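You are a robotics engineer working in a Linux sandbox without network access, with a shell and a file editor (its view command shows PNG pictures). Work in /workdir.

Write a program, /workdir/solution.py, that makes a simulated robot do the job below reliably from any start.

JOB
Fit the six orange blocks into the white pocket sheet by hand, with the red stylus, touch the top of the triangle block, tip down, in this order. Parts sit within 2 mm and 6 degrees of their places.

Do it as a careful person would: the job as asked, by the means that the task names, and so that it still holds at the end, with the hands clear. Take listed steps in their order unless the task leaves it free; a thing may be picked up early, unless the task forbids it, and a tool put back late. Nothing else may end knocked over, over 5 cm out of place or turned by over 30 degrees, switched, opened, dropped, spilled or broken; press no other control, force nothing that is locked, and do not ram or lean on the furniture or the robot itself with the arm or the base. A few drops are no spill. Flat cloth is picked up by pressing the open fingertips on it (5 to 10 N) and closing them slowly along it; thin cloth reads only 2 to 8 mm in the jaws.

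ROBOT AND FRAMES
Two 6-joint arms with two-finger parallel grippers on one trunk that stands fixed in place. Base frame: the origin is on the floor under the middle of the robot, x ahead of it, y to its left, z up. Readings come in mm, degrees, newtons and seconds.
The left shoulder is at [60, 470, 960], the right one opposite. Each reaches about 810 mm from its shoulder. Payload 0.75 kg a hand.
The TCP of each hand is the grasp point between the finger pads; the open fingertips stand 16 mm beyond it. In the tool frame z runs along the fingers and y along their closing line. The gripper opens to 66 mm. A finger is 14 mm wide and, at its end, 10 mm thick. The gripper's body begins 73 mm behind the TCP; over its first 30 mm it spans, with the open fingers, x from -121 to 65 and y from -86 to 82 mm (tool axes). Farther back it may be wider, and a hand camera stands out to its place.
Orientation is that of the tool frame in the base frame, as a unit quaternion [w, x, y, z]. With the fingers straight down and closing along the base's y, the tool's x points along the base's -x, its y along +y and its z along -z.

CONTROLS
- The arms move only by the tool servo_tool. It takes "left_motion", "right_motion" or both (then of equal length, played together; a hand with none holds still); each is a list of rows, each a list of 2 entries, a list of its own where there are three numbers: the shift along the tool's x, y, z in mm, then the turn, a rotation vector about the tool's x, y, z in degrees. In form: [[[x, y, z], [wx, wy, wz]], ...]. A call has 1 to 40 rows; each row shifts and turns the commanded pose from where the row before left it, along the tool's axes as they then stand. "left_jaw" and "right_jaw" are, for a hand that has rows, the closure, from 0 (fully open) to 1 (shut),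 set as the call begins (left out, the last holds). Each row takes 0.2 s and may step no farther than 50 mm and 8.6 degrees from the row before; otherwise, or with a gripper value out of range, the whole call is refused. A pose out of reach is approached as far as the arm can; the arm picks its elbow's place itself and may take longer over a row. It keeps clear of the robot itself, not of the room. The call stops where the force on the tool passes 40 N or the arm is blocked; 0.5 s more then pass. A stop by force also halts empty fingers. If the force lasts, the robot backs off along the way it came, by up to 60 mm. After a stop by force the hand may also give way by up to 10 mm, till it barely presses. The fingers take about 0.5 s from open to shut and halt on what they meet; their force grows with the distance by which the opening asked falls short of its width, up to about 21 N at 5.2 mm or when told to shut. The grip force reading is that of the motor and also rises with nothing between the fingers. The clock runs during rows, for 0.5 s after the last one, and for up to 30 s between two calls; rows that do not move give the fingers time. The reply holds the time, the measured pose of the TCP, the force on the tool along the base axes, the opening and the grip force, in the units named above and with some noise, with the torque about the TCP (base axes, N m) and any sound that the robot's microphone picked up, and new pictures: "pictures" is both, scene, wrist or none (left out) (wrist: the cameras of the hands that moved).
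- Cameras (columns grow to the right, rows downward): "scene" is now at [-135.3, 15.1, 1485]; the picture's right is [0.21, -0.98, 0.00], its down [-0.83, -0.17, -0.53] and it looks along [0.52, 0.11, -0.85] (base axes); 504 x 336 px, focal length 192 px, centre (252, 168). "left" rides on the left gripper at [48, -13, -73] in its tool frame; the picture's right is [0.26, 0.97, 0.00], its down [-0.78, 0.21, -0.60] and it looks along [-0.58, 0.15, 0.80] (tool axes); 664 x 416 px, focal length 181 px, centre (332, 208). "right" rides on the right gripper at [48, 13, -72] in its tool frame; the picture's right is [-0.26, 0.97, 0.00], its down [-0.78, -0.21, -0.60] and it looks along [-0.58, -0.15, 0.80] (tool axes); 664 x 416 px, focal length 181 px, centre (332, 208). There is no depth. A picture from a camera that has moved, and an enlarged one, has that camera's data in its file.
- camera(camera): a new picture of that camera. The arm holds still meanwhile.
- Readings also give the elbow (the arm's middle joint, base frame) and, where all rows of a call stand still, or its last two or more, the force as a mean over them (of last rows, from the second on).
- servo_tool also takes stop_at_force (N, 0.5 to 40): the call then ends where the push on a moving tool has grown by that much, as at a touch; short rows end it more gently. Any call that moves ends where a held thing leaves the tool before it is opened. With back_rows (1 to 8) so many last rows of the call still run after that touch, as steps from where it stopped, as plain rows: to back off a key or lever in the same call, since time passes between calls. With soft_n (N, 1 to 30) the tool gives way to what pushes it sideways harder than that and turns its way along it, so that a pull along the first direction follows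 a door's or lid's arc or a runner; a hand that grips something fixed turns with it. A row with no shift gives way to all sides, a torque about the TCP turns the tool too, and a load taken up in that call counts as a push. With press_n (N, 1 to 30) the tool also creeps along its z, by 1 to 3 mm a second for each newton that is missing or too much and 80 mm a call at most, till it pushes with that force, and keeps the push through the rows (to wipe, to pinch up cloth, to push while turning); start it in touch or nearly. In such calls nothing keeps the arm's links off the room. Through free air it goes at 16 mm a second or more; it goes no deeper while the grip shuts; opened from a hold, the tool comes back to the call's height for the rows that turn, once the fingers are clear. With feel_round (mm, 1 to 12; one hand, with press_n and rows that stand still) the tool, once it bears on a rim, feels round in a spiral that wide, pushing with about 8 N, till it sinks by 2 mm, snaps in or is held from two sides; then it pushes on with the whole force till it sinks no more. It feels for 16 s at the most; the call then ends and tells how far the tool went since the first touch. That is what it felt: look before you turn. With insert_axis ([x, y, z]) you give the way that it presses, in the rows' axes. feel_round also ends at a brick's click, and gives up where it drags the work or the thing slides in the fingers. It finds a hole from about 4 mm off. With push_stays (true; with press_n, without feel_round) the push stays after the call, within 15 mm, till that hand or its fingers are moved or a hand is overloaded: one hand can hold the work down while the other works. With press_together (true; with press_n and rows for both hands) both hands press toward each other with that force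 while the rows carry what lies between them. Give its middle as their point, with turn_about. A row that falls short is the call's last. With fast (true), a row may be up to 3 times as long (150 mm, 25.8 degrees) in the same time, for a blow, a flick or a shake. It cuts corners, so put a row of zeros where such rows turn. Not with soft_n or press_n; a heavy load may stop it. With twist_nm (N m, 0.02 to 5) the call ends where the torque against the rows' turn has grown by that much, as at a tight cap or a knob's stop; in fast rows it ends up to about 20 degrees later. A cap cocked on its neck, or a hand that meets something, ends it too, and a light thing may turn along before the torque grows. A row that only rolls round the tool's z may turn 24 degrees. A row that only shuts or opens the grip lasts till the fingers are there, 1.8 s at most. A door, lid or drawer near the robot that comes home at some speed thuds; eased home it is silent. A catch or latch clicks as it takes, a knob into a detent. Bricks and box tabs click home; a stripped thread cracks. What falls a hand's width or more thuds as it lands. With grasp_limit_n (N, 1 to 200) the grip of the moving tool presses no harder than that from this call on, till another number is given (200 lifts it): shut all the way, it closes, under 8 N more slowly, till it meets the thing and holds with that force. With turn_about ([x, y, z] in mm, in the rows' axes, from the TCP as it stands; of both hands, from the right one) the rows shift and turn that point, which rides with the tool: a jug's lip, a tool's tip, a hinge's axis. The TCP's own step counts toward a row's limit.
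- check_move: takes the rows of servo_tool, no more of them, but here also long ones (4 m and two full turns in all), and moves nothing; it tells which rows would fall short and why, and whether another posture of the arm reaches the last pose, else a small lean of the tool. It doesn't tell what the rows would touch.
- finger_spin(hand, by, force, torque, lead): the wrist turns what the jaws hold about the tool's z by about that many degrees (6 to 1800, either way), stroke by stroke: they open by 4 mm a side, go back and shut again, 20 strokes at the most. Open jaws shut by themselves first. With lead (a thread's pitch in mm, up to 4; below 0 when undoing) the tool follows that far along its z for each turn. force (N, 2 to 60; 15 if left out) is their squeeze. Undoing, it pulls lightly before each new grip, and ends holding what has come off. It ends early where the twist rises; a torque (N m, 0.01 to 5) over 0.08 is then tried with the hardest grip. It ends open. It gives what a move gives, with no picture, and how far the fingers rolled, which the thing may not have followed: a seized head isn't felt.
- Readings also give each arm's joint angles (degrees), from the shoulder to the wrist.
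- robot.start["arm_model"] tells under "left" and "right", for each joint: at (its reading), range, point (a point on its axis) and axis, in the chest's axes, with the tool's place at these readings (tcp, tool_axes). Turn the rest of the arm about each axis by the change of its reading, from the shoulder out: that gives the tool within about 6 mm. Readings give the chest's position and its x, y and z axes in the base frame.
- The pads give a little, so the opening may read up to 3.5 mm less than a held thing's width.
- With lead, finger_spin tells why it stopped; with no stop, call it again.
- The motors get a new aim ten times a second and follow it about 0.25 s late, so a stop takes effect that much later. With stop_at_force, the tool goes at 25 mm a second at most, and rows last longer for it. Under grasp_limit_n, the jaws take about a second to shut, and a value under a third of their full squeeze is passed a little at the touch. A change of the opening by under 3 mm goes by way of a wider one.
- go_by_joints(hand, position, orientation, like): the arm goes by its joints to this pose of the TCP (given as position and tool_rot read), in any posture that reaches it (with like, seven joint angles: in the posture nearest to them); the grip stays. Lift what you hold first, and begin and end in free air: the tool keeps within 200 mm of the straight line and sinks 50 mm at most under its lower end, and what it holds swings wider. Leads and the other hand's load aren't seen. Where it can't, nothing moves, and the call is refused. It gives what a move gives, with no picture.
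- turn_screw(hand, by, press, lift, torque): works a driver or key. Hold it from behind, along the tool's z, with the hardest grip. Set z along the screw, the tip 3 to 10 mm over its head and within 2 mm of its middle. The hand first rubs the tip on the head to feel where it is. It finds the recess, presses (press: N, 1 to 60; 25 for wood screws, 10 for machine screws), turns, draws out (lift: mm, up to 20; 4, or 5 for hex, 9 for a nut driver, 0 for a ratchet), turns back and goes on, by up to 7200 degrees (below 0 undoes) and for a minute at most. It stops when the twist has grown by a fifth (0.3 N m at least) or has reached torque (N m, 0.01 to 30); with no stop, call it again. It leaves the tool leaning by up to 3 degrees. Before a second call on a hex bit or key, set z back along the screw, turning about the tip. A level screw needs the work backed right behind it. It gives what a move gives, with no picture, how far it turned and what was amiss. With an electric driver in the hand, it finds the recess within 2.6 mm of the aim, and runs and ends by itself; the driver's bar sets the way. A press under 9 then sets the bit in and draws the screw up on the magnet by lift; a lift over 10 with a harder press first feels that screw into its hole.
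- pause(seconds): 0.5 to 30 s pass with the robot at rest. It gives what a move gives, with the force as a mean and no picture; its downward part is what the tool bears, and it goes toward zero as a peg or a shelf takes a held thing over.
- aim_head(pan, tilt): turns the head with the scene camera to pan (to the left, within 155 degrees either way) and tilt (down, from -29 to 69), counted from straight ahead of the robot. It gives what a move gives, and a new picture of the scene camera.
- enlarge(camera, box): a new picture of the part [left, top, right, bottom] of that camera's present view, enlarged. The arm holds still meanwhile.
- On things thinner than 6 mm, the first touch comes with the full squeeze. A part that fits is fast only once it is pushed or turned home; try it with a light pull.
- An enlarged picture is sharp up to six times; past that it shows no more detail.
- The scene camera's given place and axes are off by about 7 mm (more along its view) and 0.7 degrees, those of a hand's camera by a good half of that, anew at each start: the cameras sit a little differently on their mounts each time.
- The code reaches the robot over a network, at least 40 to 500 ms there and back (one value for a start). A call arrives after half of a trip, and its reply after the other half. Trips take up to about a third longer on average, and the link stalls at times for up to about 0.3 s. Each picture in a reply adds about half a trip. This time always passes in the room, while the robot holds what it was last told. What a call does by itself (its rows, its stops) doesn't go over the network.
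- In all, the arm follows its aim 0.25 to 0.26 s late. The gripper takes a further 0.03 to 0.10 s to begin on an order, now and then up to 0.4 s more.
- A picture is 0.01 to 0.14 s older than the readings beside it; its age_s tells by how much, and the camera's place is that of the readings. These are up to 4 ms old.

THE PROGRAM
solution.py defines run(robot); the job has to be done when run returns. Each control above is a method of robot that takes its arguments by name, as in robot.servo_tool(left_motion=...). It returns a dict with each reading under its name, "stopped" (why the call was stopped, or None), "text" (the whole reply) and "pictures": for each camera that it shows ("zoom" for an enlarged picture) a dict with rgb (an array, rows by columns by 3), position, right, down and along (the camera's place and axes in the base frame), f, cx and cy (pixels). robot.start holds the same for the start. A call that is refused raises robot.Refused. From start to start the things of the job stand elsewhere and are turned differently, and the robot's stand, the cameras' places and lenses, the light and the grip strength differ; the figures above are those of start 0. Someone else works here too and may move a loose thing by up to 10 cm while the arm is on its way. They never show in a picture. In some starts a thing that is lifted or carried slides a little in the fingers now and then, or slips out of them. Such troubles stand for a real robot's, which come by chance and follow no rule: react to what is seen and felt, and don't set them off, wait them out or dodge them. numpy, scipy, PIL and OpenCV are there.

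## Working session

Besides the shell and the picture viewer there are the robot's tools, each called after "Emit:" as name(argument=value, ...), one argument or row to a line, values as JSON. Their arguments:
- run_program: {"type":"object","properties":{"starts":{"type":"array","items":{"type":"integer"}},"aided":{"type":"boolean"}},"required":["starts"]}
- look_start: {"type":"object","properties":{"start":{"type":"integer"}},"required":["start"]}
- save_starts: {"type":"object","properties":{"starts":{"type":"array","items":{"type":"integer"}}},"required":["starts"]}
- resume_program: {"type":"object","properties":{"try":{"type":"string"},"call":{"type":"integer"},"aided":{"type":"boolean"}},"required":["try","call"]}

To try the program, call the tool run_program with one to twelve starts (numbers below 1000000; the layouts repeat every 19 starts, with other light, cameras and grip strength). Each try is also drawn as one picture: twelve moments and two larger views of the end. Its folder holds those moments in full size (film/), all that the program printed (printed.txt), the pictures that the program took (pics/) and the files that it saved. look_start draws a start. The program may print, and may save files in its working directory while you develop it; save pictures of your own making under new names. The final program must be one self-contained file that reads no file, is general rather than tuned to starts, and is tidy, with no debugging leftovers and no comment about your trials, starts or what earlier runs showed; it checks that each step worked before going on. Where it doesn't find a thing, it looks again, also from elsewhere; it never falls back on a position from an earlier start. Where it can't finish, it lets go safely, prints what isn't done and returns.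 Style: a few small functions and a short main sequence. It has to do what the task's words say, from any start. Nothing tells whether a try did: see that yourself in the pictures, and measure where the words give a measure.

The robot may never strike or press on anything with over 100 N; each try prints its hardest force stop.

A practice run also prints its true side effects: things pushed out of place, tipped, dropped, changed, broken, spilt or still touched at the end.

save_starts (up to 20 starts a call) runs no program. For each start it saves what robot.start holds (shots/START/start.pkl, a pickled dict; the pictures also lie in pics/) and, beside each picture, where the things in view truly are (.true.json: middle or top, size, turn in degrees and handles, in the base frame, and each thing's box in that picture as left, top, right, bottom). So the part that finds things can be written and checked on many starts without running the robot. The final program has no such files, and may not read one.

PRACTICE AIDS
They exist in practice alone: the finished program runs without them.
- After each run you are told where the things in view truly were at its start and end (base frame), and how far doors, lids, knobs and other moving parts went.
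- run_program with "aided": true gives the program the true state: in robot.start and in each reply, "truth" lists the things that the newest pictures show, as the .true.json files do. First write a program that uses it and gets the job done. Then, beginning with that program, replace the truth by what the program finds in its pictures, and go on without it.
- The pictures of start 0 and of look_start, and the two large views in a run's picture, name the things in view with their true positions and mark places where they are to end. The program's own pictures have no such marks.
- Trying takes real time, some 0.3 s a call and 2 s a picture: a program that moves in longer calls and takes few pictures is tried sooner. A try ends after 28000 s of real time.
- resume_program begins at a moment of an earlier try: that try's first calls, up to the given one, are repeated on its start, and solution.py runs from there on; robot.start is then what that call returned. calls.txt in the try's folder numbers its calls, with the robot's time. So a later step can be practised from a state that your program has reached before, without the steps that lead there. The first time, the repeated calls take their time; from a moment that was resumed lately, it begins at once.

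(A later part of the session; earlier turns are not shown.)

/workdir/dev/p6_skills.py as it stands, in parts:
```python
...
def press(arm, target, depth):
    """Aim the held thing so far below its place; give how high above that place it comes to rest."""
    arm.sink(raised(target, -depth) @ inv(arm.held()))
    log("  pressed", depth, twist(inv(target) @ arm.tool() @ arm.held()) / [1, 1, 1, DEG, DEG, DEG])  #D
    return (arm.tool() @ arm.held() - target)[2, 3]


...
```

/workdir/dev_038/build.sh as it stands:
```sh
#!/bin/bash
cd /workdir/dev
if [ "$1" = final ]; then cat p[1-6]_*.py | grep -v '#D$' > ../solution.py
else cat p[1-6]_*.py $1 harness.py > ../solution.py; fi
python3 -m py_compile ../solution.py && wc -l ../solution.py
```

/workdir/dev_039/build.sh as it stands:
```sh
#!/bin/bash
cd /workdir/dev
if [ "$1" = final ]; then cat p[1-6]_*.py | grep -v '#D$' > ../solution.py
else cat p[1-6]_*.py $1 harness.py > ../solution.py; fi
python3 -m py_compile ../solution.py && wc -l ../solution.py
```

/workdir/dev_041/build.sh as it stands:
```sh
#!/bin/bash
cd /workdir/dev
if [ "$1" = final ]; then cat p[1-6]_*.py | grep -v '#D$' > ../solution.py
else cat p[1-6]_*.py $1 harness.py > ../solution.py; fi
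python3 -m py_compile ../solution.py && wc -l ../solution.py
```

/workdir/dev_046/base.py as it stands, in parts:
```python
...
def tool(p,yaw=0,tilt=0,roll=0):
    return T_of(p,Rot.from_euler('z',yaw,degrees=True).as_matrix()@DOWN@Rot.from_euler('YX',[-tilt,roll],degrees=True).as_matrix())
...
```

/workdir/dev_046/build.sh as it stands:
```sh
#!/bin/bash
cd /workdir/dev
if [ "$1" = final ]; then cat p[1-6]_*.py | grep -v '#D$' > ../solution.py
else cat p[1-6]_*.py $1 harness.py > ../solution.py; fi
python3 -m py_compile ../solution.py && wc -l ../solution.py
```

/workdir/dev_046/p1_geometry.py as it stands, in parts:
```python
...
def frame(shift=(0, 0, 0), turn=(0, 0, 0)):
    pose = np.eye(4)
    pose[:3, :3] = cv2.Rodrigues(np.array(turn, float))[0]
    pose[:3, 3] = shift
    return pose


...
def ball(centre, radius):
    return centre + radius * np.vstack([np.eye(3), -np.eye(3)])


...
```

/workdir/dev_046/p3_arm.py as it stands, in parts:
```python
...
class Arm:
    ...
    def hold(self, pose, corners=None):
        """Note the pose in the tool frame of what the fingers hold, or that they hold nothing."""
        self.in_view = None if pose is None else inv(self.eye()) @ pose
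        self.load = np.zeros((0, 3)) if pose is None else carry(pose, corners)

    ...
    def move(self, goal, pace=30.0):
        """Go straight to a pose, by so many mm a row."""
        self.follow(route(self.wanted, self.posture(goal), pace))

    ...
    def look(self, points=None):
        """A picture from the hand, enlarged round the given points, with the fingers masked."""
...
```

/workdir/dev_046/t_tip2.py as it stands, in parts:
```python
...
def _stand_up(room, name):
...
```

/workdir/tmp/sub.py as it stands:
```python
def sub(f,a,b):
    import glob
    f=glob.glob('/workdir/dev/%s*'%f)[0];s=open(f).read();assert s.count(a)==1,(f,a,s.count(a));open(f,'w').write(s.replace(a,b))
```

```bash
cd /workdir; for s in 5 10 12 17; do echo == $s; grep -E "STAND|TRUTH semi|PLAN|TROUBLE|LAG|pressed 3" runs/047_start$s/log.txt | cut -c1-110 | sed 's/semicircle/semi/; s/ block//'; done
```

```text
== 5
[32] STAND UP semi left 82.00000000000001 [369.12 181.11 789.55]
[48]   pressed 3 [ 0.36 -4.62 -1.96 -0.06  0.21  0.46]
[67] TRUTH semi [374. 172. 773.] [762.0, 784.0]
[67] PLAN semi left cost 0.3 tilt 0 [479.59 301.8  770.23] relay lean 51
[83]   pressed 3 [-1.19 -2.46 -1.78  0.07  0.28 -0.06]
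[95] TRUTH semi [486. 317. 759.] [750.0, 768.0]
[95] STAND UP pentagon right 87.99999999999999 [369.12 181.11 793.18]
[110]   pressed 3 [ 0.16 -1.48  0.45 -0.16 -0.19  0.14]
[130] TRUTH semi [486. 317. 759.] [750.0, 768.0]
[130] PLAN pentagon left cost 0.3 tilt 0 [412.42 301.17 770.23] relay lean 51
[146]   pressed 3 [-1.77 -3.27 -1.73 -0.01  0.22 -0.05]
[158] TRUTH semi [486. 317. 759.] [750.0, 768.0]
[158] STAND UP semi left 89.99999999999994 [369.78 111.12 789.76]
[161] TROUBLE the semi is not where it was seen
[171] TRUTH semi [533. 280. 759.] [750.0, 768.0]
[171] STAND UP semi left 89.99999999999994 [525.12 182.57 789.76]
[182] LAG [ -1.34   3.21   1.91 -22.91   5.43 108.16] [-12.88  44.2   90.24 -71.41  38.81  24.74]
[183] TROUBLE the left arm fell short: stopped in row 19 (left hand): the held thing left the tool; the comman
[201] TRUTH semi [585. 246. 761.] [750.0, 772.0]
[201] PLAN pentagon left cost 0.2 tilt 0 [412.1   76.51 765.24]  lean 0
[238] TRUTH semi [585. 246. 761.] [750.0, 772.0]
[238] PLAN diamond left cost 3.3 tilt 16 [482.8  217.17 765.24]  lean 0
[273] TRUTH semi [585. 246. 761.] [750.0, 772.0]
[273] PLAN triangle right cost 5.4 tilt 0 [372.76 -24.74 763.24] relay lean 0
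[289]   pressed 3 [ 0.74 -0.12 -1.76  0.2  -0.09  0.15]
[306] TRUTH semi [585. 246. 761.] [750.0, 772.0]
[306] CANNOT STAND pentagon
[306] CANNOT STAND semi
== 10
[34] STAND UP semi left 89.99999999999994 [429.58 174.49 785.27]
[50]   pressed 3 [-0.1  -3.48 -0.55 -0.13  0.16 -0.05]
[69] TRUTH semi [431. 187. 773.] [762.0, 784.0]
[69] PLAN pentagon left cost 0.1 tilt 0 [314.44  70.88 760.74]  lean 0
[104] TRUTH semi [431. 187. 773.] [762.0, 784.0]
[104] PLAN semi left cost 0.6 tilt 0 [342.96 322.72 765.74] relay lean 51
[122]   pressed 3 [ 0.64 -1.77 -1.79 -0.24 -0.27  0.2 ]
[124] LAG [-8.06 -1.67  0.65 -7.99  1.55  0.57] [-59.67  37.69 131.55  85.39  50.87 -69.34]
[125] TROUBLE the left arm fell short: out of reach
[143] TRUTH semi [340. 330. 761.] [750.0, 772.0]
[143] PLAN semi left cost 0.6 tilt 0 [386.77 294.77 765.74] relay lean 51
[159]   pressed 3 [-2.75 -1.26 -1.31 -0.22  0.48 -0.15]
[178] TRUTH semi [392. 295. 761.] [750.0, 772.0]
[178] CANNOT STAND pentagon
[178] STAND UP semi left 89.99999999999994 [429.7  174.58 785.27]
[189] LAG [ 0.09 -4.9  -0.3   4.37  3.89 -6.17] [-10.75  33.15 109.53 -51.66  44.28 -56.96]
[190] TROUBLE the left arm fell short: stopped in row 3 (left hand): the held thing left the tool; the command
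[207] TRUTH semi [396. 294. 761.] [750.0, 772.0]
[207] PLAN semi left cost 0.5 tilt 0 [386.77 294.77 765.74] relay lean 51
[223]   pressed 3 [-0.55 -3.15 -2.17 -0.06  0.18 -0.08]
[242] TRUTH semi [389. 297. 761.] [750.0, 772.0]
[242] PLAN semi left cost 1.1 tilt 0 [342.95 322.73 765.74] relay lean 51
[260]   pressed 3 [-0.23 -2.48 -1.93  0.07  0.19 -0.05]
[262] LAG [-7.44 -1.63  0.63 -6.86  0.84  0.62] [-60.5   38.65 132.29  88.5   52.64 -74.27]
[263] TROUBLE the left arm fell short: out of reach
[274] TRUTH semi [330. 326. 759.] [750.0, 768.0]
[274] CANNOT STAND semi
[274] CANNOT STAND pentagon
[274] CANNOT STAND semi
== 12
[32] STAND UP semi left 89.99999999999994 [370.4  229.   782.89]
[47]   pressed 3 [ 1.6  -3.11  0.38 -0.2  -0.08 -0.  ]
[66] TRUTH semi [372. 224. 773.] [762.0, 784.0]
[66] PLAN semi left cost 0.2 tilt 0 [481.5  349.11 763.36] relay lean 51
[82]   pressed 3 [-1.06 -2.66 -2.1  -0.1   0.17 -0.16]
[101] TRUTH semi [490. 348. 761.] [750.0, 772.0]
[101] PLAN semi left cost 0.4 tilt 0 [481.5  349.11 763.36] relay lean 51
[117]   pressed 3 [-0.91 -2.23 -1.6  -0.14  0.08 -0.25]
[136] TRUTH semi [490. 349. 761.] [750.0, 772.0]
[136] PLAN diamond left cost 0.6 tilt 0 [484.26 264.47 758.37]  lean 0
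[171] TRUTH semi [490. 349. 761.] [750.0, 772.0]
[171] STAND UP pentagon left 87.99999999999999 [370.23 228.68 786.31]
[188]   pressed 3 [ 2.32 -1.69  0.48  0.01 -0.23 -0.19]
[214] TRUTH semi [490. 349. 761.] [750.0, 772.0]
[214] PLAN pentagon left cost 0.4 tilt 0 [421.23 389.22 763.36] relay lean 51
[231]   pressed 3 [ 0.01 -1.59 -2.27  0.12  0.09  0.04]
[250] TRUTH semi [490. 349. 761.] [750.0, 772.0]
[250] PLAN pentagon left cost 0.1 tilt 0 [412.62 123.84 758.37]  lean 0
[285] TRUTH semi [490. 349. 761.] [750.0, 772.0]
[285] PLAN semi left cost 1.1 tilt 0 [437.06 375.98 763.36] relay lean 51
[302]   pressed 3 [ 0.05 -2.77 -2.   -0.06 -0.01  0.1 ]
[314] TRUTH semi [428. 372. 759.] [750.0, 768.0]
[314] STAND UP semi left 89.99999999999994 [370.17 228.67 782.89]
[330]   pressed 3 [ 1.34 -3.58  0.67 -0.08 -0.11 -0.03]
[349] TRUTH semi [370. 223. 773.] [762.0, 784.0]
[349] PLAN semi left cost 3.4 tilt 0 [437.11 376.   763.36] relay lean 51
[366]   pressed 3 [-0.54 -1.57 -2.64  0.19  0.32  0.05]
[385] TRUTH semi [450. 381. 761.] [750.0, 772.0]
[385] PLAN semi left cost 0.5 tilt 0 [481.39 348.75 763.36] relay lean 51
[401]   pressed 3 [-0.83 -2.48 -1.75 -0.17 -0.02 -0.19]
[413] TRUTH semi [486. 367. 759.] [750.0, 768.0]
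[413] STAND UP semi left 89.99999999999994 [370.23 228.69 782.89]
[428]   pressed 3 [-1.81 -3.8   0.52  0.16 -0.02 -0.21]
[447] TRUTH semi [381. 232. 773.] [762.0, 784.0]
[447] PLAN semi left cost 0.5 tilt 0 [437.12 376.   763.36] relay lean 51
[464]   pressed 3 [ 0.93 -1.79 -1.47 -0.18 -0.06 -0.19]
[483] TRUTH semi [448. 378. 761.] [750.0, 772.0]
[483] PLAN semi left cost 1.0 tilt 0 [437.13 376.   763.36] relay lean 51
[500]   pressed 3 [ 1.5  -1.98 -2.46 -0.07 -0.15 -0.16]
[519] TRUTH semi [450. 378. 761.] [750.0, 772.0]
[519] PLAN semi left cost 3.5 tilt 0 [481.4  348.74 763.36] relay lean 51
[531] LAG [ 3.38  3.45 -1.32 -9.64  7.86 -2.62] [  5.44  41.84  99.49 -57.17  49.54  46.16]
[532] TROUBLE the left arm fell short: stopped in row 17 (left hand): the held thing left the tool; the comman
[550] TRUTH semi [453. 334. 761.] [750.0, 772.0]
[550] CANNOT STAND pentagon
[550] STAND UP semi left 89.99999999999994 [370.24 228.7  782.89]
[559] TROUBLE the fingers did not close as planned
[576] TRUTH semi [441. 335. 761.] [750.0, 772.0]
[576] PLAN semi left cost 2.3 tilt 0 [481.4  348.74 763.36] relay lean 51
[593]   pressed 3 [ 0.38 -2.21 -1.51 -0.27 -0.19 -0.19]
[612] TRUTH semi [489. 348. 761.] [750.0, 772.0]
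[612] PLAN semi left cost 3.4 tilt 0 [481.4  348.75 763.36] relay lean 51
[628]   pressed 3 [-1.53 -2.38 -1.4   0.01  0.11 -0.3 ]
[647] TRUTH semi [491. 347. 761.] [750.0, 772.0]
[647] PLAN semi left cost 4.1 tilt 0 [437.13 376.   763.36] relay lean 51
[663]   pressed 3 [ 0.92 -1.5  -2.15  0.08 -0.16 -0.07]
[682] TRUTH semi [447. 378. 761.] [750.0, 772.0]
== 17
[34] STAND UP semi right 82.00000000000001 [426.8  105.26 785.67]
[49]   pressed 3 [-1.21 -2.79 -0.66 -0.07  0.35 -0.45]
[67] TRUTH semi [414. 111. 773.] [762.0, 784.0]
[67] PLAN semi left cost 0.4 tilt 0 [538.68 294.72 766.35] relay lean 51
[84]   pressed 3 [-1.51 -2.22 -1.91 -0.06  0.27 -0.31]
[95] TRUTH semi [537. 316. 759.] [750.0, 768.0]
[95] STAND UP pentagon left 89.99999999999991 [426.9  175.24 792.33]
[111]   pressed 3 [ 1.55 -2.2   0.97 -0.12 -0.06 -0.07]
[129] TRUTH semi [537. 316. 759.] [750.0, 768.0]
[129] PLAN pentagon left cost 0.3 tilt 0 [485.46 333.04 766.35] relay lean 51
[145]   pressed 3 [ 1.02 -2.67 -2.07 -0.03 -0.27 -0.07]
[156] TRUTH semi [537. 316. 759.] [750.0, 768.0]
[156] STAND UP semi left 89.99999999999994 [426.89 175.24 785.88]
[173]   pressed 3 [ 1.37 -1.81 -0.01 -0.02  0.08  0.11]
[191] TRUTH semi [422. 173. 773.] [762.0, 784.0]
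[191] PLAN pentagon left cost 0.1 tilt 0 [468.73  70.17 761.36]  lean 0
[229] TRUTH semi [422. 173. 773.] [762.0, 784.0]
[229] PLAN semi left cost 0.3 tilt 0 [494.63 322.42 766.35] relay lean 51
[245]   pressed 3 [ 0.1  -2.86 -2.11 -0.13  0.11  0.08]
[263] TRUTH semi [504. 331. 761.] [750.0, 772.0]
[263] PLAN semi left cost 0.5 tilt 0 [538.76 294.93 766.35] relay lean 51
[279]   pressed 3 [-0.47 -2.85 -1.24 -0.3   0.11 -0.25]
[297] TRUTH semi [539. 296. 761.] [750.0, 772.0]
[297] STAND UP semi left 89.99999999999994 [583.   175.22 785.88]
[306] TROUBLE the fingers did not close as planned
[323] TRUTH semi [570. 297. 761.] [750.0, 772.0]
[323] PLAN semi left cost 0.4 tilt 0 [494.63 322.42 766.35] relay lean 51
[337] TROUBLE the semi is not in the fingers
[353] TRUTH semi [538. 331. 761.] [750.0, 772.0]
[353] PLAN semi left cost 0.4 tilt 0 [538.76 294.94 766.35] relay lean 51
[369]   pressed 3 [-0.58 -2.68 -2.16 -0.23 -0.1  -0.11]
[387] TRUTH semi [539. 296. 761.] [750.0, 772.0]
[387] PLAN semi left cost 0.3 tilt 0 [538.76 294.94 766.35] relay lean 51
[403]   pressed 3 [ 0.4  -3.14 -2.22 -0.18  0.12  0.09]
[421] TRUTH semi [539. 296. 761.] [750.0, 772.0]
[421] CANNOT STAND pentagon
[421] STAND UP semi left 89.99999999999994 [583.   175.22 785.88]
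[430] TROUBLE the fingers did not close as planned
[446] TRUTH semi [571. 294. 761.] [750.0, 772.0]
[446] PLAN semi left cost 1.0 tilt 0 [538.76 294.94 766.35] relay lean 51
[463]   pressed 3 [-1.83 -1.63 -1.07 -0.12  0.33 -0.36]
[481] TRUTH semi [541. 292. 761.] [750.0, 772.0]
[481] PLAN semi left cost 1.0 tilt 0 [494.63 322.42 766.35] relay lean 51
[497]   pressed 3 [-1.24 -1.28 -2.73  0.12  0.42  0.08]
[515] TRUTH semi [504. 331. 761.] [750.0, 772.0]
[515] PLAN semi left cost 0.9 tilt 0 [494.63 322.42 766.35] relay lean 51
[531]   pressed 3 [-0.09 -2.28 -1.94 -0.03  0.01  0.25]
[549] TRUTH semi [500. 330. 761.] [750.0, 772.0]
```

```bash
cd /workdir/tmp; python3 - <<'E'
from sub import sub
sub('p6','''    """Open the fingers round a block that leans, and draw them away to the side where it falls."""
''','''    """Set a leaning block's edge on the ground, open, and draw away to the side where it falls."""
    press(arm, target, 8)
''')
sub('t_tip2','("semicircle", "pentagon", "semicircle", "semicircle", "pentagon", "semicircle")','("semicircle", "semicircle", "semicircle", "semicircle")')
sub('t_tip2','for _ in range(3):','for _ in range(3):\n                room.loose = {n: p for n, p in room.loose.items()}')
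sub('t_tip2','def run(robot):','''_transfers = transfers
def transfers(room, *a): return [] if room.tipped else _transfers(room, *a)
def run(robot):''')
sub('t_tip2','''            if name not in room.loose or not _stand_up(room, name):''','''            if name not in room.tipped and (name not in room.loose or not _stand_up(room, name)):''')
sub('p6','''    arm.hold(None)
    arm.move(frame(target[:3, 2] * [50, 50, 10]) @ arm.tool(), 3)''','''    arm.hold(None)
    arm.look(ball(target[:3, 3], 45))  #D
    arm.move(frame(target[:3, 2] * [50, 50, 10]) @ arm.tool(), 3)''')
E
cd ..; dev/build.sh t_tip2.py
```

```text
1606 ../solution.py
```

Emit:
run_program(
  starts=[12,17],
  aided=true,
)

```text
start 12: the program ran to its end; ended at 506 s after 293 calls; force stops 0; side effects: none; picture: runs/048_start12/film.png
truly, at the start (base frame, mm): square block middle [465.0, -45.0, 763.0], turned -84.0 degrees; triangle block middle [325.0, -140.0, 759.0], turned 9.0 degrees; semicircle block middle [412.0, 12.0, 763.0], turned 83.0 degrees; pentagon block middle [467.0, 19.0, 763.0], turned -95.0 degrees; diamond block middle [333.0, -26.0, 759.0], turned 38.0 degrees; trapezoid block middle [463.0, -165.0, 759.0], turned 39.0 degrees; red stylus middle [562.0, 12.0, 808.0], turned -96.0 degrees; block tray middle [430.0, -45.0, 754.0], turned -90.0 degrees; stylus stand middle [562.0, 12.0, 772.0], turned -96.0 degrees; power switch middle [623.0, -73.0, 805.0], turned to 12.0 degrees (shut -12.0, open 12.0); right latch lever middle [621.0, 5.0, 822.0], turned to -0.0 degrees (shut 0.0, open 110.0); right latch loop middle [621.0, 5.0, 809.0], turned to 0.0 degrees (shut 0.0, open 170.0); stop button rim middle [689.0, -96.0, 854.0], turned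 to -0.0 degrees (shut 0.0, open 50.0); emergency stop button middle [689.0, -96.0, 854.0], slid to -0.0 (shut 0.0, open 4.0); pocket sheet middle [455.0, 195.0, 756.0], turned -90.0 degrees; keypad cord middle [682.0, -200.0, 760.0]
truly, at the end (base frame, mm): square block middle [465.0, -45.0, 763.0], turned -84.0 degrees; triangle block middle [325.0, -140.0, 759.0], turned 9.0 degrees; semicircle block middle [429.0, 371.0, 759.0], turned -71.0 degrees; pentagon block middle [467.0, 19.0, 763.0], turned -95.0 degrees; diamond block middle [333.0, -26.0, 759.0], turned 38.0 degrees; trapezoid block middle [463.0, -165.0, 759.0], turned 39.0 degrees; red stylus middle [562.0, 12.0, 808.0], turned -96.0 degrees; left latch lever middle [621.0, 325.0, 822.0], turned to -0.0 degrees (shut 0.0, open 110.0); pocket sheet middle [455.0, 195.0, 756.0], turned -90.0 degrees; touch pointer middle [635.0, -525.0, 755.0], turned -90.0 degrees
truly, parts that move: power switch turns from -12 (shut) to 12 (open) degrees: 12 at the start, 12 to 12 on the way, 12 at the end; right latch lever turns from 0 (shut) to 110 (open) degrees: -0 at the start, -0 to -0 on the way, -0 at the end; right latch loop turns from 0 (shut) to 170 (open) degrees: 0 at the start, 0 to 0 on the way, 0 at the end; stop button rim turns from 0 (shut) to 50 (open) degrees: -0 at the start, -0 to -0 on the way, -0 at the end; emergency stop button slides from 0 (shut) to 4 (open) mm: -0 at the start, -0 to -0 on the way, -0 at the end; left latch lever turns from 0 (shut) to 110 (open) degrees: -0 at the start, -0 to -0 on the way, -0 at the end; carrying handle turns from 0 (shut) to 90 (open) degrees: -0 at the start, -0 to -0 on the way, -0 at the end; left latch loop turns from 0 (shut) to 170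 (open) degrees: 0 at the start, 0 to 0 on the way, 0 at the end
real time 461 s, calls 293, pictures 122

start 17: the program ran to its end; ended at 540 s after 285 calls; force stops 0; side effects: none; picture: runs/048_start17/film.png
truly, at the start (base frame, mm): square block middle [515.0, -95.0, 763.0], turned -84.0 degrees; triangle block middle [496.0, -256.0, 759.0], turned -47.0 degrees; semicircle block middle [380.0, -83.0, 759.0], turned -88.0 degrees; pentagon block middle [517.0, -31.0, 763.0], turned -95.0 degrees; diamond block middle [466.0, -99.0, 763.0], turned -96.0 degrees; trapezoid block middle [624.0, -142.0, 759.0], turned -146.0 degrees; red stylus middle [598.0, -77.0, 808.0], turned -94.0 degrees; block tray middle [480.0, -95.0, 754.0], turned -90.0 degrees; pocket sheet middle [505.0, 145.0, 756.0], turned -90.0 degrees; stylus stand middle [599.0, -77.0, 772.0], turned -94.0 degrees; power switch middle [673.0, -123.0, 805.0], turned to 12.0 degrees (shut -12.0, open 12.0); right latch lever middle [671.0, -45.0, 822.0], turned to -0.0 degrees (shut 0.0, open 110.0)
truly, at the end (base frame, mm): square block middle [515.0, -95.0, 763.0], turned -84.0 degrees; triangle block middle [496.0, -256.0, 759.0], turned -47.0 degrees; semicircle block middle [539.0, 317.0, 759.0], turned -168.0 degrees; pentagon block middle [517.0, -31.0, 763.0], turned -95.0 degrees; diamond block middle [466.0, -99.0, 763.0], turned -96.0 degrees; trapezoid block middle [624.0, -142.0, 759.0], turned -146.0 degrees; red stylus middle [598.0, -77.0, 808.0], turned -94.0 degrees
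truly, parts that move: power switch turns from -12 (shut) to 12 (open) degrees: 12 at the start, 12 to 12 on the way, 12 at the end; right latch lever turns from 0 (shut) to 110 (open) degrees: -0 at the start, -0 to -0 on the way, -0 at the end; right latch loop turns from 0 (shut) to 170 (open) degrees: 0 at the start, 0 to 0 on the way, 0 at the end; left latch lever turns from 0 (shut) to 110 (open) degrees: -0 at the start, -0 to -0 on the way, -0 at the end; carrying handle turns from 0 (shut) to 90 (open) degrees: -0 at the start, -0 to -0 on the way, -0 at the end; stop button rim turns from 0 (shut) to 50 (open) degrees: -0 at the start, -0 to -0 on the way, -0 at the end; left latch loop turns from 0 (shut) to 170 (open) degrees: 0 at the start, 0 to 0 on the way, 0 at the end; emergency stop button slides from 0 (shut) to 4 (open) mm: -0 at the start, -0 to -0 on the way, -0 at the end
real time 458 s, calls 285, pictures 114
```

```bash
cd /workdir; for s in 12 17; do echo == $s; grep -E "STAND|TRUTH semi|PLAN|TROUBLE|LAG|pressed 8" runs/048_start$s/log.txt | cut -c1-110 | sed 's/semicircle/semi/; s/ block//'; done; cat tmp/g.py
```

```text
== 12
[32] STAND UP semi left 89.99999999999994 [370.32 228.76 782.57]
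[67] TRUTH semi [368. 224. 773.] [762.0, 784.0]
[67] PLAN semi left cost 0.2 tilt 0 [481.46 348.86 763.04] relay lean 51
[85]   pressed 8 [-1.69 -4.47 -4.2   0.24  0.5  -0.15]
[98] TRUTH semi [487. 368. 759.] [750.0, 768.0]
[98] STAND UP semi left 89.99999999999994 [370.33 228.76 782.57]
[133] TRUTH semi [373. 227. 773.] [762.0, 784.0]
[133] PLAN semi left cost 3.2 tilt 0 [481.45 348.86 763.04] relay lean 51
[150]   pressed 8 [-1.78 -5.33 -2.4  -0.29  0.31 -0.07]
[163] TRUTH semi [487. 370. 759.] [750.0, 768.0]
[163] STAND UP semi left 89.99999999999994 [370.61 158.77 782.57]
[199] TRUTH semi [369. 154. 773.] [762.0, 784.0]
[199] PLAN semi left cost 0.4 tilt 0 [437.16 376.1  763.04] relay lean 51
[216]   pressed 8 [ 0.74 -3.27 -5.06  0.3  -0.17  0.24]
[229] TRUTH semi [428. 371. 759.] [750.0, 768.0]
[229] STAND UP semi left 89.99999999999994 [370.33 228.77 782.57]
[263] TRUTH semi [381. 238. 773.] [762.0, 784.0]
[263] PLAN semi left cost 0.5 tilt 0 [437.14 376.1  763.04] relay lean 51
[280]   pressed 8 [ 1.69 -2.96 -5.12  0.63 -0.28  0.36]
[293] TRUTH semi [429. 371. 759.] [750.0, 768.0]
== 17
[32] STAND UP semi right 82.00000000000001 [427.32 105.01 786.24]
[65] TRUTH semi [416. 112. 773.] [762.0, 784.0]
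[65] PLAN semi left cost 0.4 tilt 0 [539.16 294.51 766.93] relay lean 51
[83]   pressed 8 [-2.02 -2.89 -3.36  0.1   0.19 -0.27]
[95] TRUTH semi [537. 316. 759.] [750.0, 768.0]
[95] STAND UP semi left 89.99999999999994 [427.42 175.01 786.45]
[128] TRUTH semi [422. 170. 773.] [762.0, 784.0]
[128] PLAN semi left cost 0.3 tilt 0 [496.21 321.04 766.93] relay lean 51
[145]   pressed 8 [ 0.13 -3.74 -4.53  0.13  0.2   0.21]
[157] TRUTH semi [481. 321. 759.] [750.0, 768.0]
[157] STAND UP semi left 89.99999999999994 [429.04 103.88 786.45]
[191] TRUTH semi [421. 102. 773.] [762.0, 784.0]
[191] PLAN semi left cost 0.3 tilt 0 [496.19 321.04 766.93] relay lean 51
[208]   pressed 8 [ 0.54 -3.92 -4.84  0.15  0.07  0.15]
[220] TRUTH semi [481. 321. 759.] [750.0, 768.0]
[220] STAND UP semi left 89.99999999999994 [428.95 173.88 786.45]
[254] TRUTH semi [436. 186. 773.] [762.0, 784.0]
[254] PLAN semi left cost 0.3 tilt 0 [540.93 293.34 766.93] relay lean 51
[273]   pressed 8 [-2.24 -3.26 -2.7   0.34  0.36 -0.38]
[285] TRUTH semi [539. 317. 759.] [750.0, 768.0]
import sys,pickle,cv2,glob,numpy as np
# g.py RUN cols width calls...  -> raw pictures montage
run=glob.glob('/workdir/runs/%s*'%sys.argv[1])[0];start,calls=pickle.load(open(run+'/calls.pkl','rb'))
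cols,w=int(sys.argv[2]),int(sys.argv[3]);ims=[]
for n in sys.argv[4:]:
    p=list(calls[int(n)-1][2]['pictures'].values())[0];im=cv2.imdecode(p['rgb'],1)[...,::-1]
    im=np.ascontiguousarray(cv2.resize(im,(w,int(w*.63)),interpolation=cv2.INTER_CUBIC));cv2.putText(im,n,(4,14),0,.5,(0,255,255),1);ims.append(im)
while len(ims)%cols:ims.append(ims[0]*0)
cv2.imwrite('/workdir/tmp/a.png',np.vstack([np.hstack(ims[i:i+cols]) for i in range(0,len(ims),cols)]))
```

```bash
cd /workdir/tmp; python3 - <<'E'
from sub import sub
sub('p6','''    arm.look(ball(target[:3, 3], 45))  #D
''','')
E
cd ..; dev/build.sh t_tip.py
```

```text
1598 ../solution.py
```

Emit:
run_program(
  starts=[16,1],
  aided=true,
)

```text
start 16: the program ran to its end; ended at 853 s after 530 calls; force stops 0; side effects: none; picture: runs/049_start16/film.png
truly, at the start (base frame, mm): square block middle [370.0, -104.0, 763.0], turned -64.0 degrees; triangle block middle [257.0, -147.0, 759.0], turned 34.0 degrees; semicircle block middle [222.0, -24.0, 759.0], turned 37.0 degrees; pentagon block middle [322.0, 39.0, 763.0], turned -165.0 degrees; diamond block middle [300.0, -33.0, 763.0], turned -7.0 degrees; trapezoid block middle [468.0, -187.0, 759.0], turned -172.0 degrees; red stylus middle [474.0, -47.0, 808.0], turned -69.0 degrees; pocket sheet middle [355.0, 195.0, 756.0], turned -90.0 degrees; stop button rim middle [589.0, -96.0, 854.0], turned to -0.0 degrees (shut 0.0, open 50.0); power switch middle [523.0, -73.0, 805.0], turned to 12.0 degrees (shut -12.0, open 12.0); carrying handle middle [519.0, 165.0, 789.0], turned to -0.0 degrees (shut 0.0, open 90.0); block tray middle [335.0, -33.0, 754.0], turned -91.0 degrees; stylus stand middle [474.0, -47.0, 772.0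], turned -69.0 degrees; right latch lever middle [521.0, 5.0, 822.0], turned to -0.0 degrees (shut 0.0, open 110.0); capture key middle [586.0, -269.0, 776.0], slid to -0.0 (shut 0.0, open 3.0); left latch lever middle [521.0, 325.0, 822.0], turned to -0.0 degrees (shut 0.0, open 110.0)
truly, at the end (base frame, mm): square block middle [319.0, 265.0, 765.0], turned 147.0 degrees; triangle block middle [391.0, 189.0, 765.0], turned 174.0 degrees; semicircle block middle [392.0, 125.0, 765.0], turned -128.0 degrees; pentagon block middle [319.0, 127.0, 765.0], turned -178.0 degrees; diamond block middle [390.0, 266.0, 765.0], turned -38.0 degrees; trapezoid block middle [319.0, 195.0, 765.0], turned 118.0 degrees; red stylus middle [474.0, -47.0, 808.0], turned -69.0 degrees; left latch lever middle [521.0, 325.0, 822.0], turned to -0.0 degrees (shut 0.0, open 110.0); left latch loop middle [521.0, 325.0, 809.0], turned to 0.0 degrees (shut 0.0, open 170.0); touch pointer middle [535.0, -525.0, 755.0], turned -90.0 degrees; save key middle [586.0, -371.0, 776.0], slid to -0.0 (shut 0.0, open 3.0); pocket sheet middle [355.0, 195.0, 756.0], turned -90.0 degrees; calibrate key middle [586.0, -337.0, 776.0], slid to -0.0 (shut 0.0, open 3.0); memory stick middle [594.0, -423.0, 754.0], turned -82.0 degrees; vision keypad middle [600.0, -320.0, 762.0], turned -90.0 degrees
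truly, parts that move: stop button rim turns from 0 (shut) to 50 (open) degrees: -0 at the start, -0 to -0 on the way, -0 at the end; power switch turns from -12 (shut) to 12 (open) degrees: 12 at the start, 12 to 12 on the way, 12 at the end; carrying handle turns from 0 (shut) to 90 (open) degrees: -0 at the start, -0 to -0 on the way, -0 at the end; right latch lever turns from 0 (shut) to 110 (open) degrees: -0 at the start, -0 to -0 on the way, -0 at the end; capture key slides from 0 (shut) to 3 (open) mm: -0 at the start, -0 to -0 on the way, -0 at the end; left latch lever turns from 0 (shut) to 110 (open) degrees: -0 at the start, -0 to -0 on the way, -0 at the end; left latch loop turns from 0 (shut) to 170 (open) degrees: 0 at the start, 0 to 0 on the way, 0 at the end; save key slides from 0 (shut) to 3 (open) mm: -0 at the start, -0 to -0 on the way, -0 at the end
Trouble: the left arm fell short: stopped in row 8 (left hand): the held thing left the tool; the commanded pose is now the measured one
real time 685 s, calls 530, pictures 211

start 1: the program ran to its end; ended at 1141 s after 664 calls; force stops 0; side effects: none; picture: runs/049_start1/film.png
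truly, at the start (base frame, mm): square block middle [482.0, -48.0, 763.0], turned -90.0 degrees; triangle block middle [347.0, -161.0, 759.0], turned -136.0 degrees; semicircle block middle [421.0, 24.0, 763.0], turned -84.0 degrees; pentagon block middle [491.0, 16.0, 763.0], turned -101.0 degrees; diamond block middle [322.0, 22.0, 759.0], turned 108.0 degrees; trapezoid block middle [428.0, -208.0, 759.0], turned 16.0 degrees; red stylus middle [581.0, -42.0, 808.0], turned -100.0 degrees; pocket sheet middle [455.0, 195.0, 756.0], turned -90.0 degrees; block tray middle [448.0, -44.0, 754.0], turned -96.0 degrees; carrying handle middle [619.0, 165.0, 789.0], turned to -0.0 degrees (shut 0.0, open 90.0); right latch lever middle [621.0, 5.0, 822.0], turned to -0.0 degrees (shut 0.0, open 110.0); right latch loop middle [621.0, 5.0, 809.0], turned to 0.0 degrees (shut 0.0, open 170.0); stylus stand middle [581.0, -42.0, 772.0], turned -100.0 degrees; left latch lever middle [621.0, 325.0, 822.0], turned to -0.0 degrees (shut 0.0, open 110.0); left latch loop middle [621.0, 325.0, 809.0], turned to 0.0 degrees (shut 0.0, open 170.0); power switch middle [623.0, -73.0, 805.0], turned to 12.0 degrees (shut -12.0, open 12.0)
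truly, at the end (base frame, mm): square block middle [418.0, 261.0, 765.0], turned -33.0 degrees; triangle block middle [496.0, 194.0, 765.0], turned -66.0 degrees; semicircle block middle [491.0, 120.0, 765.0], turned -128.0 degrees; pentagon block middle [417.0, 119.0, 765.0], turned -34.0 degrees; diamond block middle [489.0, 261.0, 765.0], turned 142.0 degrees; trapezoid block middle [418.0, 191.0, 765.0], turned 118.0 degrees; red stylus middle [581.0, -42.0, 808.0], turned -100.0 degrees; left latch lever middle [621.0, 325.0, 822.0], turned to -0.0 degrees (shut 0.0, open 110.0); pocket sheet middle [454.0, 191.0, 756.0], turned -90.0 degrees; touch pointer middle [635.0, -525.0, 755.0], turned -90.0 degrees
truly, parts that move: carrying handle turns from 0 (shut) to 90 (open) degrees: -0 at the start, -0 to -0 on the way, -0 at the end; right latch lever turns from 0 (shut) to 110 (open) degrees: -0 at the start, -0 to -0 on the way, -0 at the end; right latch loop turns from 0 (shut) to 170 (open) degrees: 0 at the start, 0 to 0 on the way, 0 at the end; left latch lever turns from 0 (shut) to 110 (open) degrees: -0 at the start, -0 to -0 on the way, -0 at the end; left latch loop turns from 0 (shut) to 170 (open) degrees: 0 at the start, 0 to 0 on the way, 0 at the end; power switch turns from -12 (shut) to 12 (open) degrees: 12 at the start, 12 to 12 on the way, 12 at the end; stop button rim turns from 0 (shut) to 50 (open) degrees: -0 at the start, -0 to -0 on the way, -0 at the end; emergency stop button slides from 0 (shut) to 4 (open) mm: -0 at the start, -0 to -0 on the way, -0 at the end
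Trouble: the square block is not where it was seen
Trouble: the square block is not where it was seen
Trouble: the right arm does not get to its place
real time 889 s, calls 664, pictures 259
```

```bash
cd /workdir; for s in 16 1; do echo == $s; grep -E "STAND|PLAN|TROUBLE|LAG|pressed 8|TIPPED" runs/049_start$s/log.txt | cut -c1-110 | sed 's/semicircle/semi/; s/ block//'; done
```

```text
== 16
[34] STAND UP pentagon left 79.99999999999997
[61]   pentagon 0.84 [387.5  380.1  742.82] yaw 178.4 lean 0.1 TIPPED next 0.41
[67]   pentagon 0.90 [387.12 379.28 742.46] yaw 176.8 lean 0.0 TIPPED next 0
[69] PLAN diamond left cost 0.3 tilt 0 [394.4  262.74 749.91]  lean 0
[100]   pentagon 0.85 [387.53 380.1  742.85] yaw 178.3 lean 0.1 TIPPED next 0.39
[106]   pentagon 0.90 [387.26 378.8  742.24] yaw 176.7 lean 0.2 TIPPED next 0
[108] PLAN pentagon left cost 0.4 tilt 0 [391.67 347.8  754.91] relay lean 51
[125]   pressed 8 [ 0.34 -4.9  -3.82 -0.04  0.07 -0.  ]
[137] STAND UP triangle right 80.0000025417162
[163]   triangle 0.90 [340.79 -46.41 747.98] yaw 173.8 lean 0.0 TIPPED next 0.71
[169]   triangle 0.87 [340.67 -45.61 747.49] yaw 173.8 lean 0.1 TIPPED next 0
[171] PLAN pentagon left cost 0.1 tilt 0 [321.99 123.18 749.91]  lean 0
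[199]   triangle 0.90 [340.79 -46.4  748.  ] yaw 173.9 lean 0.0 TIPPED next 0.51
[205]   triangle 0.90 [340.65 -45.48 747.76] yaw 173.8 lean 0.1 TIPPED next 0
[207] PLAN triangle left cost 1.2 tilt 8 [317.75 350.28 754.91] relay lean 51
[226]   pressed 8 [-1.04 -4.74 -3.23  0.03 -0.04  0.08]
[238] STAND UP square right 80.0000298366176
[265]   square 0.90 [348.74 -74.   747.31] yaw 49.6 lean 0.1 TIPPED next 0.4
[271]   square 0.88 [347.56 -73.66 748.8 ] yaw 49.4 lean 0.1 TIPPED next 0
[273] PLAN triangle left cost 0.2 tilt 0 [394.02 193.14 749.91]  lean 0
[284] LAG [ -3.64   5.9  -11.44  -0.08   5.09   5.61] [-35.64  34.63  98.72   1.57  48.42  21.1 ]
[285] TROUBLE the left arm fell short: stopped in row 8 (left hand): the held thing left the tool; the command
[294]   square 0.90 [348.75 -73.99 747.3 ] yaw 49.6 lean 0.1 TIPPED next 0.41
[300]   square 0.89 [348.17 -73.01 748.06] yaw 49.4 lean 0.1 TIPPED next 0
[302] PLAN triangle left cost 0.2 tilt 0 [394.02 193.14 749.91]  lean 0
[332]   square 0.90 [348.76 -74.   747.29] yaw 49.7 lean 0.1 TIPPED next 0.37
[338]   square 0.90 [347.68 -73.4  748.15] yaw 49.4 lean 0.2 TIPPED next 0
[340] PLAN semi left cost 1.4 tilt 8 [394.11 122.96 749.91]  lean 0
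[374]   square 0.89 [348.71 -73.99 747.34] yaw -130.6 lean 0.1 TIPPED next 0.37
[380]   square 0.89 [347.2  -73.72 748.49] yaw 49.4 lean 0.2 TIPPED next 0
[382] PLAN square right cost 4.2 tilt 0 [336.3  -13.68 758.91] relay lean 51
[398]   pressed 8 [ 2.32 -2.57 -4.14  0.25 -0.47  0.27]
[409] PLAN square left cost 0.1 tilt 0 [322.12 263.21 749.91]  lean 0
[440] STAND UP trapezoid right 80.00002793283699
[466]   trapezoid 0.84 [348.46 -71.38 747.16] yaw -129.0 lean 0.0 TIPPED next 0
[472]   trapezoid 0.89 [346.73 -71.1  748.67] yaw 51.2 lean 0.2 TIPPED next 0
[474] PLAN trapezoid left cost 4.1 tilt 16 [384.57 347.82 754.91] relay lean 51
[493]   pressed 8 [-0.85 -5.2  -2.44 -0.    0.19  0.14]
[503] PLAN trapezoid left cost 0.1 tilt 0 [322.07 193.21 749.91]  lean 0
== 1
[34] STAND UP pentagon left 80.0
[64]   pentagon 0.84 [483.97 381.13 748.96] yaw 174.1 lean 0.1 TIPPED next 0.39
[70]   pentagon 0.88 [484.1  380.03 747.27] yaw -7.2 lean 0.1 TIPPED next 0
[72] PLAN diamond left cost 0.2 tilt 0 [491.36 261.48 755.93]  lean 0
[106]   pentagon 0.84 [483.96 381.12 748.97] yaw 174.1 lean 0.1 TIPPED next 0.41
[112]   pentagon 0.88 [483.74 379.91 746.77] yaw 172.9 lean 0.1 TIPPED next 0
[114] PLAN pentagon left cost 0.3 tilt 0 [489.95 346.84 760.92] relay lean 51
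[130]   pressed 8 [-2.79 -4.27 -2.75  0.24  0.11 -0.03]
[142] STAND UP square right 79.99995990015357
[169] STAND UP semi left 80.0
[196]   semi 0.88 [415.22 389.4  749.75] yaw 154.8 lean 4.9 TIPPED next 0.42
[203]   semi 0.82 [416.86 387.56 748.71] yaw -28.4 lean 7.4 TIPPED next 0
[205] PLAN pentagon left cost 0.1 tilt 0 [420.21 122.24 755.93]  lean 0
[240]   semi 0.88 [415.28 389.37 749.72] yaw -25.5 lean 5.0 TIPPED next 0.39
[247]   semi 0.78 [416.2  387.68 749.05] yaw -28.4 lean 6.7 TIPPED next 0
[249] PLAN semi left cost 0.5 tilt 0 [446.16 373.27 760.92] relay lean 51
[266]   pressed 8 [-0.89 -3.   -5.01  0.46  0.23  0.29]
[277] PLAN semi left cost 0.7 tilt 0 [493.59 121.36 755.93]  lean 0
[315] PLAN square left cost 4.6 tilt 16 [421.51 260.66 755.93]  lean 0
[318] TROUBLE the square is not where it was seen
[326] PLAN square left cost 5.5 tilt 24 [421.5  260.66 755.93]  lean 0
[329] TROUBLE the square is not where it was seen
[337] PLAN triangle right cost 5.7 tilt 8 [417.21  20.98 753.93] relay lean 0
[361] STAND UP triangle left 80.0
[389]   triangle 0.90 [493.38 376.13 748.77] yaw 175.8 lean 0.1 TIPPED next 0.47
[395]   triangle 0.85 [493.38 374.63 746.61] yaw -4.6 lean 0.1 TIPPED next 0
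[397] PLAN triangle left cost 0.3 tilt 0 [497.3  383.89 760.92] relay lean 51
[413]   pressed 8 [ 0.41 -4.4  -4.35 -0.27 -0.13  0.2 ]
[425] PLAN triangle left cost 0.4 tilt 0 [493.81 190.98 755.93]  lean 0
[459] PLAN trapezoid right cost 5.8 tilt 8 [415.8   20.79 753.93] relay lean 0
[481] TROUBLE the right arm does not get to its place
[494]   square 0.85 [461.4   19.12 753.05] yaw -155.3 lean 0.1 TIPPED next 0.59
[500]   square 0.88 [461.14  19.25 752.38] yaw 24.7 lean 0.2 TIPPED next 0
[502] PLAN square left cost 2.5 tilt 8 [499.54 377.19 760.92] relay lean 51
[526]   pressed 8 [ 1.49 -2.65 -3.75  0.1  -0.04  0.31]
[537] STAND UP trapezoid right 79.99995968343268
[562]   trapezoid 0.79 [437.13 -41.56 752.79] yaw -114.6 lean 0.1 TIPPED next 0.3
[568]   trapezoid 0.87 [436.04 -40.03 753.41] yaw 65.9 lean 0.2 TIPPED next 0
[570] PLAN square left cost 0.2 tilt 0 [417.95 258.74 755.93]  lean 0
[598]   trapezoid 0.79 [437.13 -41.57 752.8 ] yaw -114.7 lean 0.1 TIPPED next 0
[604]   trapezoid 0.87 [436.04 -40.04 753.47] yaw -114.1 lean 0.2 TIPPED next 0
[606] PLAN trapezoid right cost 4.2 tilt 0 [472.61 -16.29 764.92] relay lean 51
[626]   pressed 8 [-1.54 -2.25 -2.35  0.18  0.25 -0.16]
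[636] PLAN trapezoid left cost 2.9 tilt 16 [418.09 188.74 755.93]  lean 0
```

```bash
cd /workdir; grep -E "square [01]|square 0|strays" runs/049_start1/log.txt | grep -v sits | cut -c1-130; sed -n '/^\[459\] PLAN/,/^\[502\]/p' runs/049_start1/log.txt | grep -v sits | cut -c1-140 | head -50; cd tmp; python3 g.py 049_start1 3 420 167 168 318 329 475 499
```

```text
[9]   square 0.99 [484.19 -51.06 752.58] yaw 89.7 lean 0.1  next 0.41
[33]   square 0.99 [484.19 -51.07 752.58] yaw 89.7 lean 0.1  next 0.41
[64]   square 1.00 [484.16 -51.05 752.6 ] yaw -0.3 lean 0.1  next 0.41
[106]   square 1.00 [484.17 -51.05 752.6 ] yaw -0.3 lean 0.1  next 0.41
[141]   square 1.00 [484.16 -51.04 752.6 ] yaw -0.3 lean 0.1  next 0.41
[145]   see square 0.85 [0.68 2.09 0.76] [-0.   -0.03  0.34]
[147]   see square 0.81 [-0.1  -0.18 -0.53] [-0.05 -0.02 -0.03]
[151]   held square 0.72 gap 32.4 [-0.61  0.41 -0.06  0.02 -0.06  0.2 ]
[155]   held square 0.93 gap 32.4 [-0.24  0.28 -1.22 -0.01 -0.    0.01]
[168]   square 0.92 [442.03 -44.49 753.42] yaw -4.5 lean 17.1  next 0.4
[196]   square 0.92 [442.   -44.5  753.43] yaw -4.6 lean 17.1  next 0.39
[240]   square 0.92 [442.   -44.5  753.42] yaw -4.6 lean 17.1  next 0.34
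[276]   square 0.91 [442.   -44.49 753.43] yaw -4.6 lean 17.1  next 0.34
[314]   square 0.94 [441.76 -44.51 753.71] yaw -4.6 lean 17.1  next 0.33
[318]   see square 0.46 [-13.36   1.09  14.28] [ -0.04  -0.03 -11.64]
[325]   square 0.91 [442.   -44.5  753.42] yaw -4.6 lean 17.1  next 0.33
[329]   see square 0.50 [ 0.52 -0.79  0.05] [  0.02  -0.02 -11.83]
[336]   square 0.92 [442.   -44.5  753.42] yaw -4.6 lean 17.1  next 0.33
[360]   square 0.93 [440.98 -45.01 753.42] yaw -4.4 lean 16.9  next 0.35
[389]   square 0.91 [440.9  -45.19 753.45] yaw -5.0 lean 16.6  next 0.36
[424]   square 0.92 [440.9  -45.14 753.47] yaw -4.8 lean 16.7  next 0.35
[458]   square 0.92 [440.91 -45.12 753.47] yaw -4.8 lean 16.7  next 0.33
[494]   square 0.85 [461.4   19.12 753.05] yaw -155.3 lean 0.1 TIPPED next 0.59
[500]   square 0.88 [461.14  19.25 752.38] yaw 24.7 lean 0.2 TIPPED next 0
[505]   see square 1.00 [-0.25  0.46  0.28] [-0.06 -0.08 -0.17]
[507]   see square 0.96 [ 0.47  0.23 -0.06] [-0.   -0.1  -0.06]
[518]   held square 0.93 gap 17.0 [ 1.43 -0.28  3.24 -0.38 -0.12  0.25]
[523]   held square 0.96 gap 17.0 [ 0.38  0.1  -0.31 -0.01 -0.02  0.05]
[536]   square 0.95 [489.92 366.26 749.58] yaw 34.0 lean 3.1  next 0.58
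[562]   square 0.95 [489.97 366.28 749.53] yaw 34.0 lean 3.1  next 0.58
[573]   see square 0.92 [ 0.56 -1.29  0.2 ] [0.02 0.05 1.66]
[575]   see square 0.86 [-0.22  0.22  0.04] [ 0.02  0.14 -0.03]
[579]   held square 0.86 gap 32.9 [ 1.35  0.72 -0.15  0.01 -0.05 -0.58]
[584]   held square 0.85 gap 32.9 [-0.05  0.09  0.05  0.03 -0.06  0.01]
[587]   held square 0.88 gap 32.9 [ 0.01  0.1   0.13  0.05 -0.05  0.14]
[459] PLAN trapezoid right cost 5.8 tilt 8 [415.8   20.79 753.93] relay lean 0
[462]   see trapezoid 0.96 [-1.52  2.97 -3.3 ] [ 0.02 -0.05  0.41]
[463]    settle 0.99 1.75 [-0.02 -0.13 -0.16  0.09  0.18  0.17]
[464]   see trapezoid 1.00 [-0.62  0.03  0.51] [-0.07 -0.16  0.01]
[465]    settle 3.97 0.56 [ 0.11  0.19 -0.47 -0.05 -0.33  0.01]
[466]    settle 2.47 0.74 [-0.13 -0.12  0.41  0.18  0.   -0.31]
[467]    settle 0.94 0.34 [ 0.18 -0.11  0.11 -0.24 -0.06  0.12]
[468]   sunk [ 0.47  0.5  -0.03]
[469]   gripped gap 39.6 of 40.9 [ 0.87  0.72 -0.21]
[470]   held trapezoid 0.94 gap 39.6 [ 0.92 -0.26  0.37 -0.08 -0.16  0.02]
[474]   calib right share 0.98 [0.98 0.98 0.98] [1.24 0.17 0.06] [0.06 0.39 0.14]
[475]   held trapezoid 0.83 gap 39.6 [-0.21 -0.51  0.38 -0.04 -0.1  -0.1 ]
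[476]    settle 5.25 17.70 [ 0.17  1.68 -0.03  0.14 -0.08  0.27]
[477]    settle 6.38 17.66 [ 0.11  1.63  0.01  0.27  0.26 -0.14]
[478]    settle 6.60 17.69 [ 0.13  1.88 -0.5   0.21  0.78 -0.01]
[479]    settle 6.55 17.82 [ 0.14  1.13  1.07  0.17 -0.63  0.04]
[480]    settle 7.62 17.86 [ 0.17  1.08  1.13  0.01 -0.36 -0.04]
[481] TROUBLE the right arm does not get to its place
[485]    settle 1.78 0.96 [ 0.21 -0.04 -0.15 -0.05  0.14  0.05]
[486]   pressed 1 [ 0.13  0.32  0.66  0.11 -0.16 -0.05]
[492] sheet share 1.00
[492]   tray 1.66 [448.89 -46.13 749.93]
[494]   trapezoid 0.96 [ 429.98 -210.55  748.59] yaw 15.8 lean 0.0  next 0.38
[494]   square 0.85 [461.4   19.12 753.05] yaw -155.3 lean 0.1 TIPPED next 0.59
[495]   stylus 0.93 [581.89 -44.8  757.59] [-0.  0.  1.]
[495] survey: sheet [454.09 188.81 761.93] -89.88 seated ['diamond', 'pentagon', 'semicircle', 'triangle'] loose ['square', 'trapezoid']
[495] LOOKOUT [461.4   19.12 753.05]
[498]   calib left share 0.95 [0.95 0.95 0.64] [ 0.63 -0.64  0.56] [-0.1  -0.08  0.19]
[500]   square 0.88 [461.14  19.25 752.38] yaw 24.7 lean 0.2 TIPPED next 0
[502]   from [461.14  19.25 752.38] [0. 0. 1.] [-2.23  0.   42.54]Traceback (most recent call last):
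  File "/workdir/tmp/g.py", line 6, in <module>
    p=list(calls[int(n)-1][2]['pictures'].values())[0];im=cv2.imdecode(p['rgb'],1)[...,::-1]
      ~~~~~~~~~~~~~~~~~~~~~~~~~~~~~~~~~~~~~~~~~~~~~^^^
IndexError: list index out of range
```

```bash
cd /workdir/tmp; python3 g.py 049_start1 3 420 166 167 318 329 475 500
```

```text
Traceback (most recent call last):
  File "/workdir/tmp/g.py", line 6, in <module>
    p=list(calls[int(n)-1][2]['pictures'].values())[0];im=cv2.imdecode(p['rgb'],1)[...,::-1]
      ~~~~~~~~~~~~~~~~~~~~~~~~~~~~~~~~~~~~~~~~~~~~~^^^
IndexError: list index out of range
```

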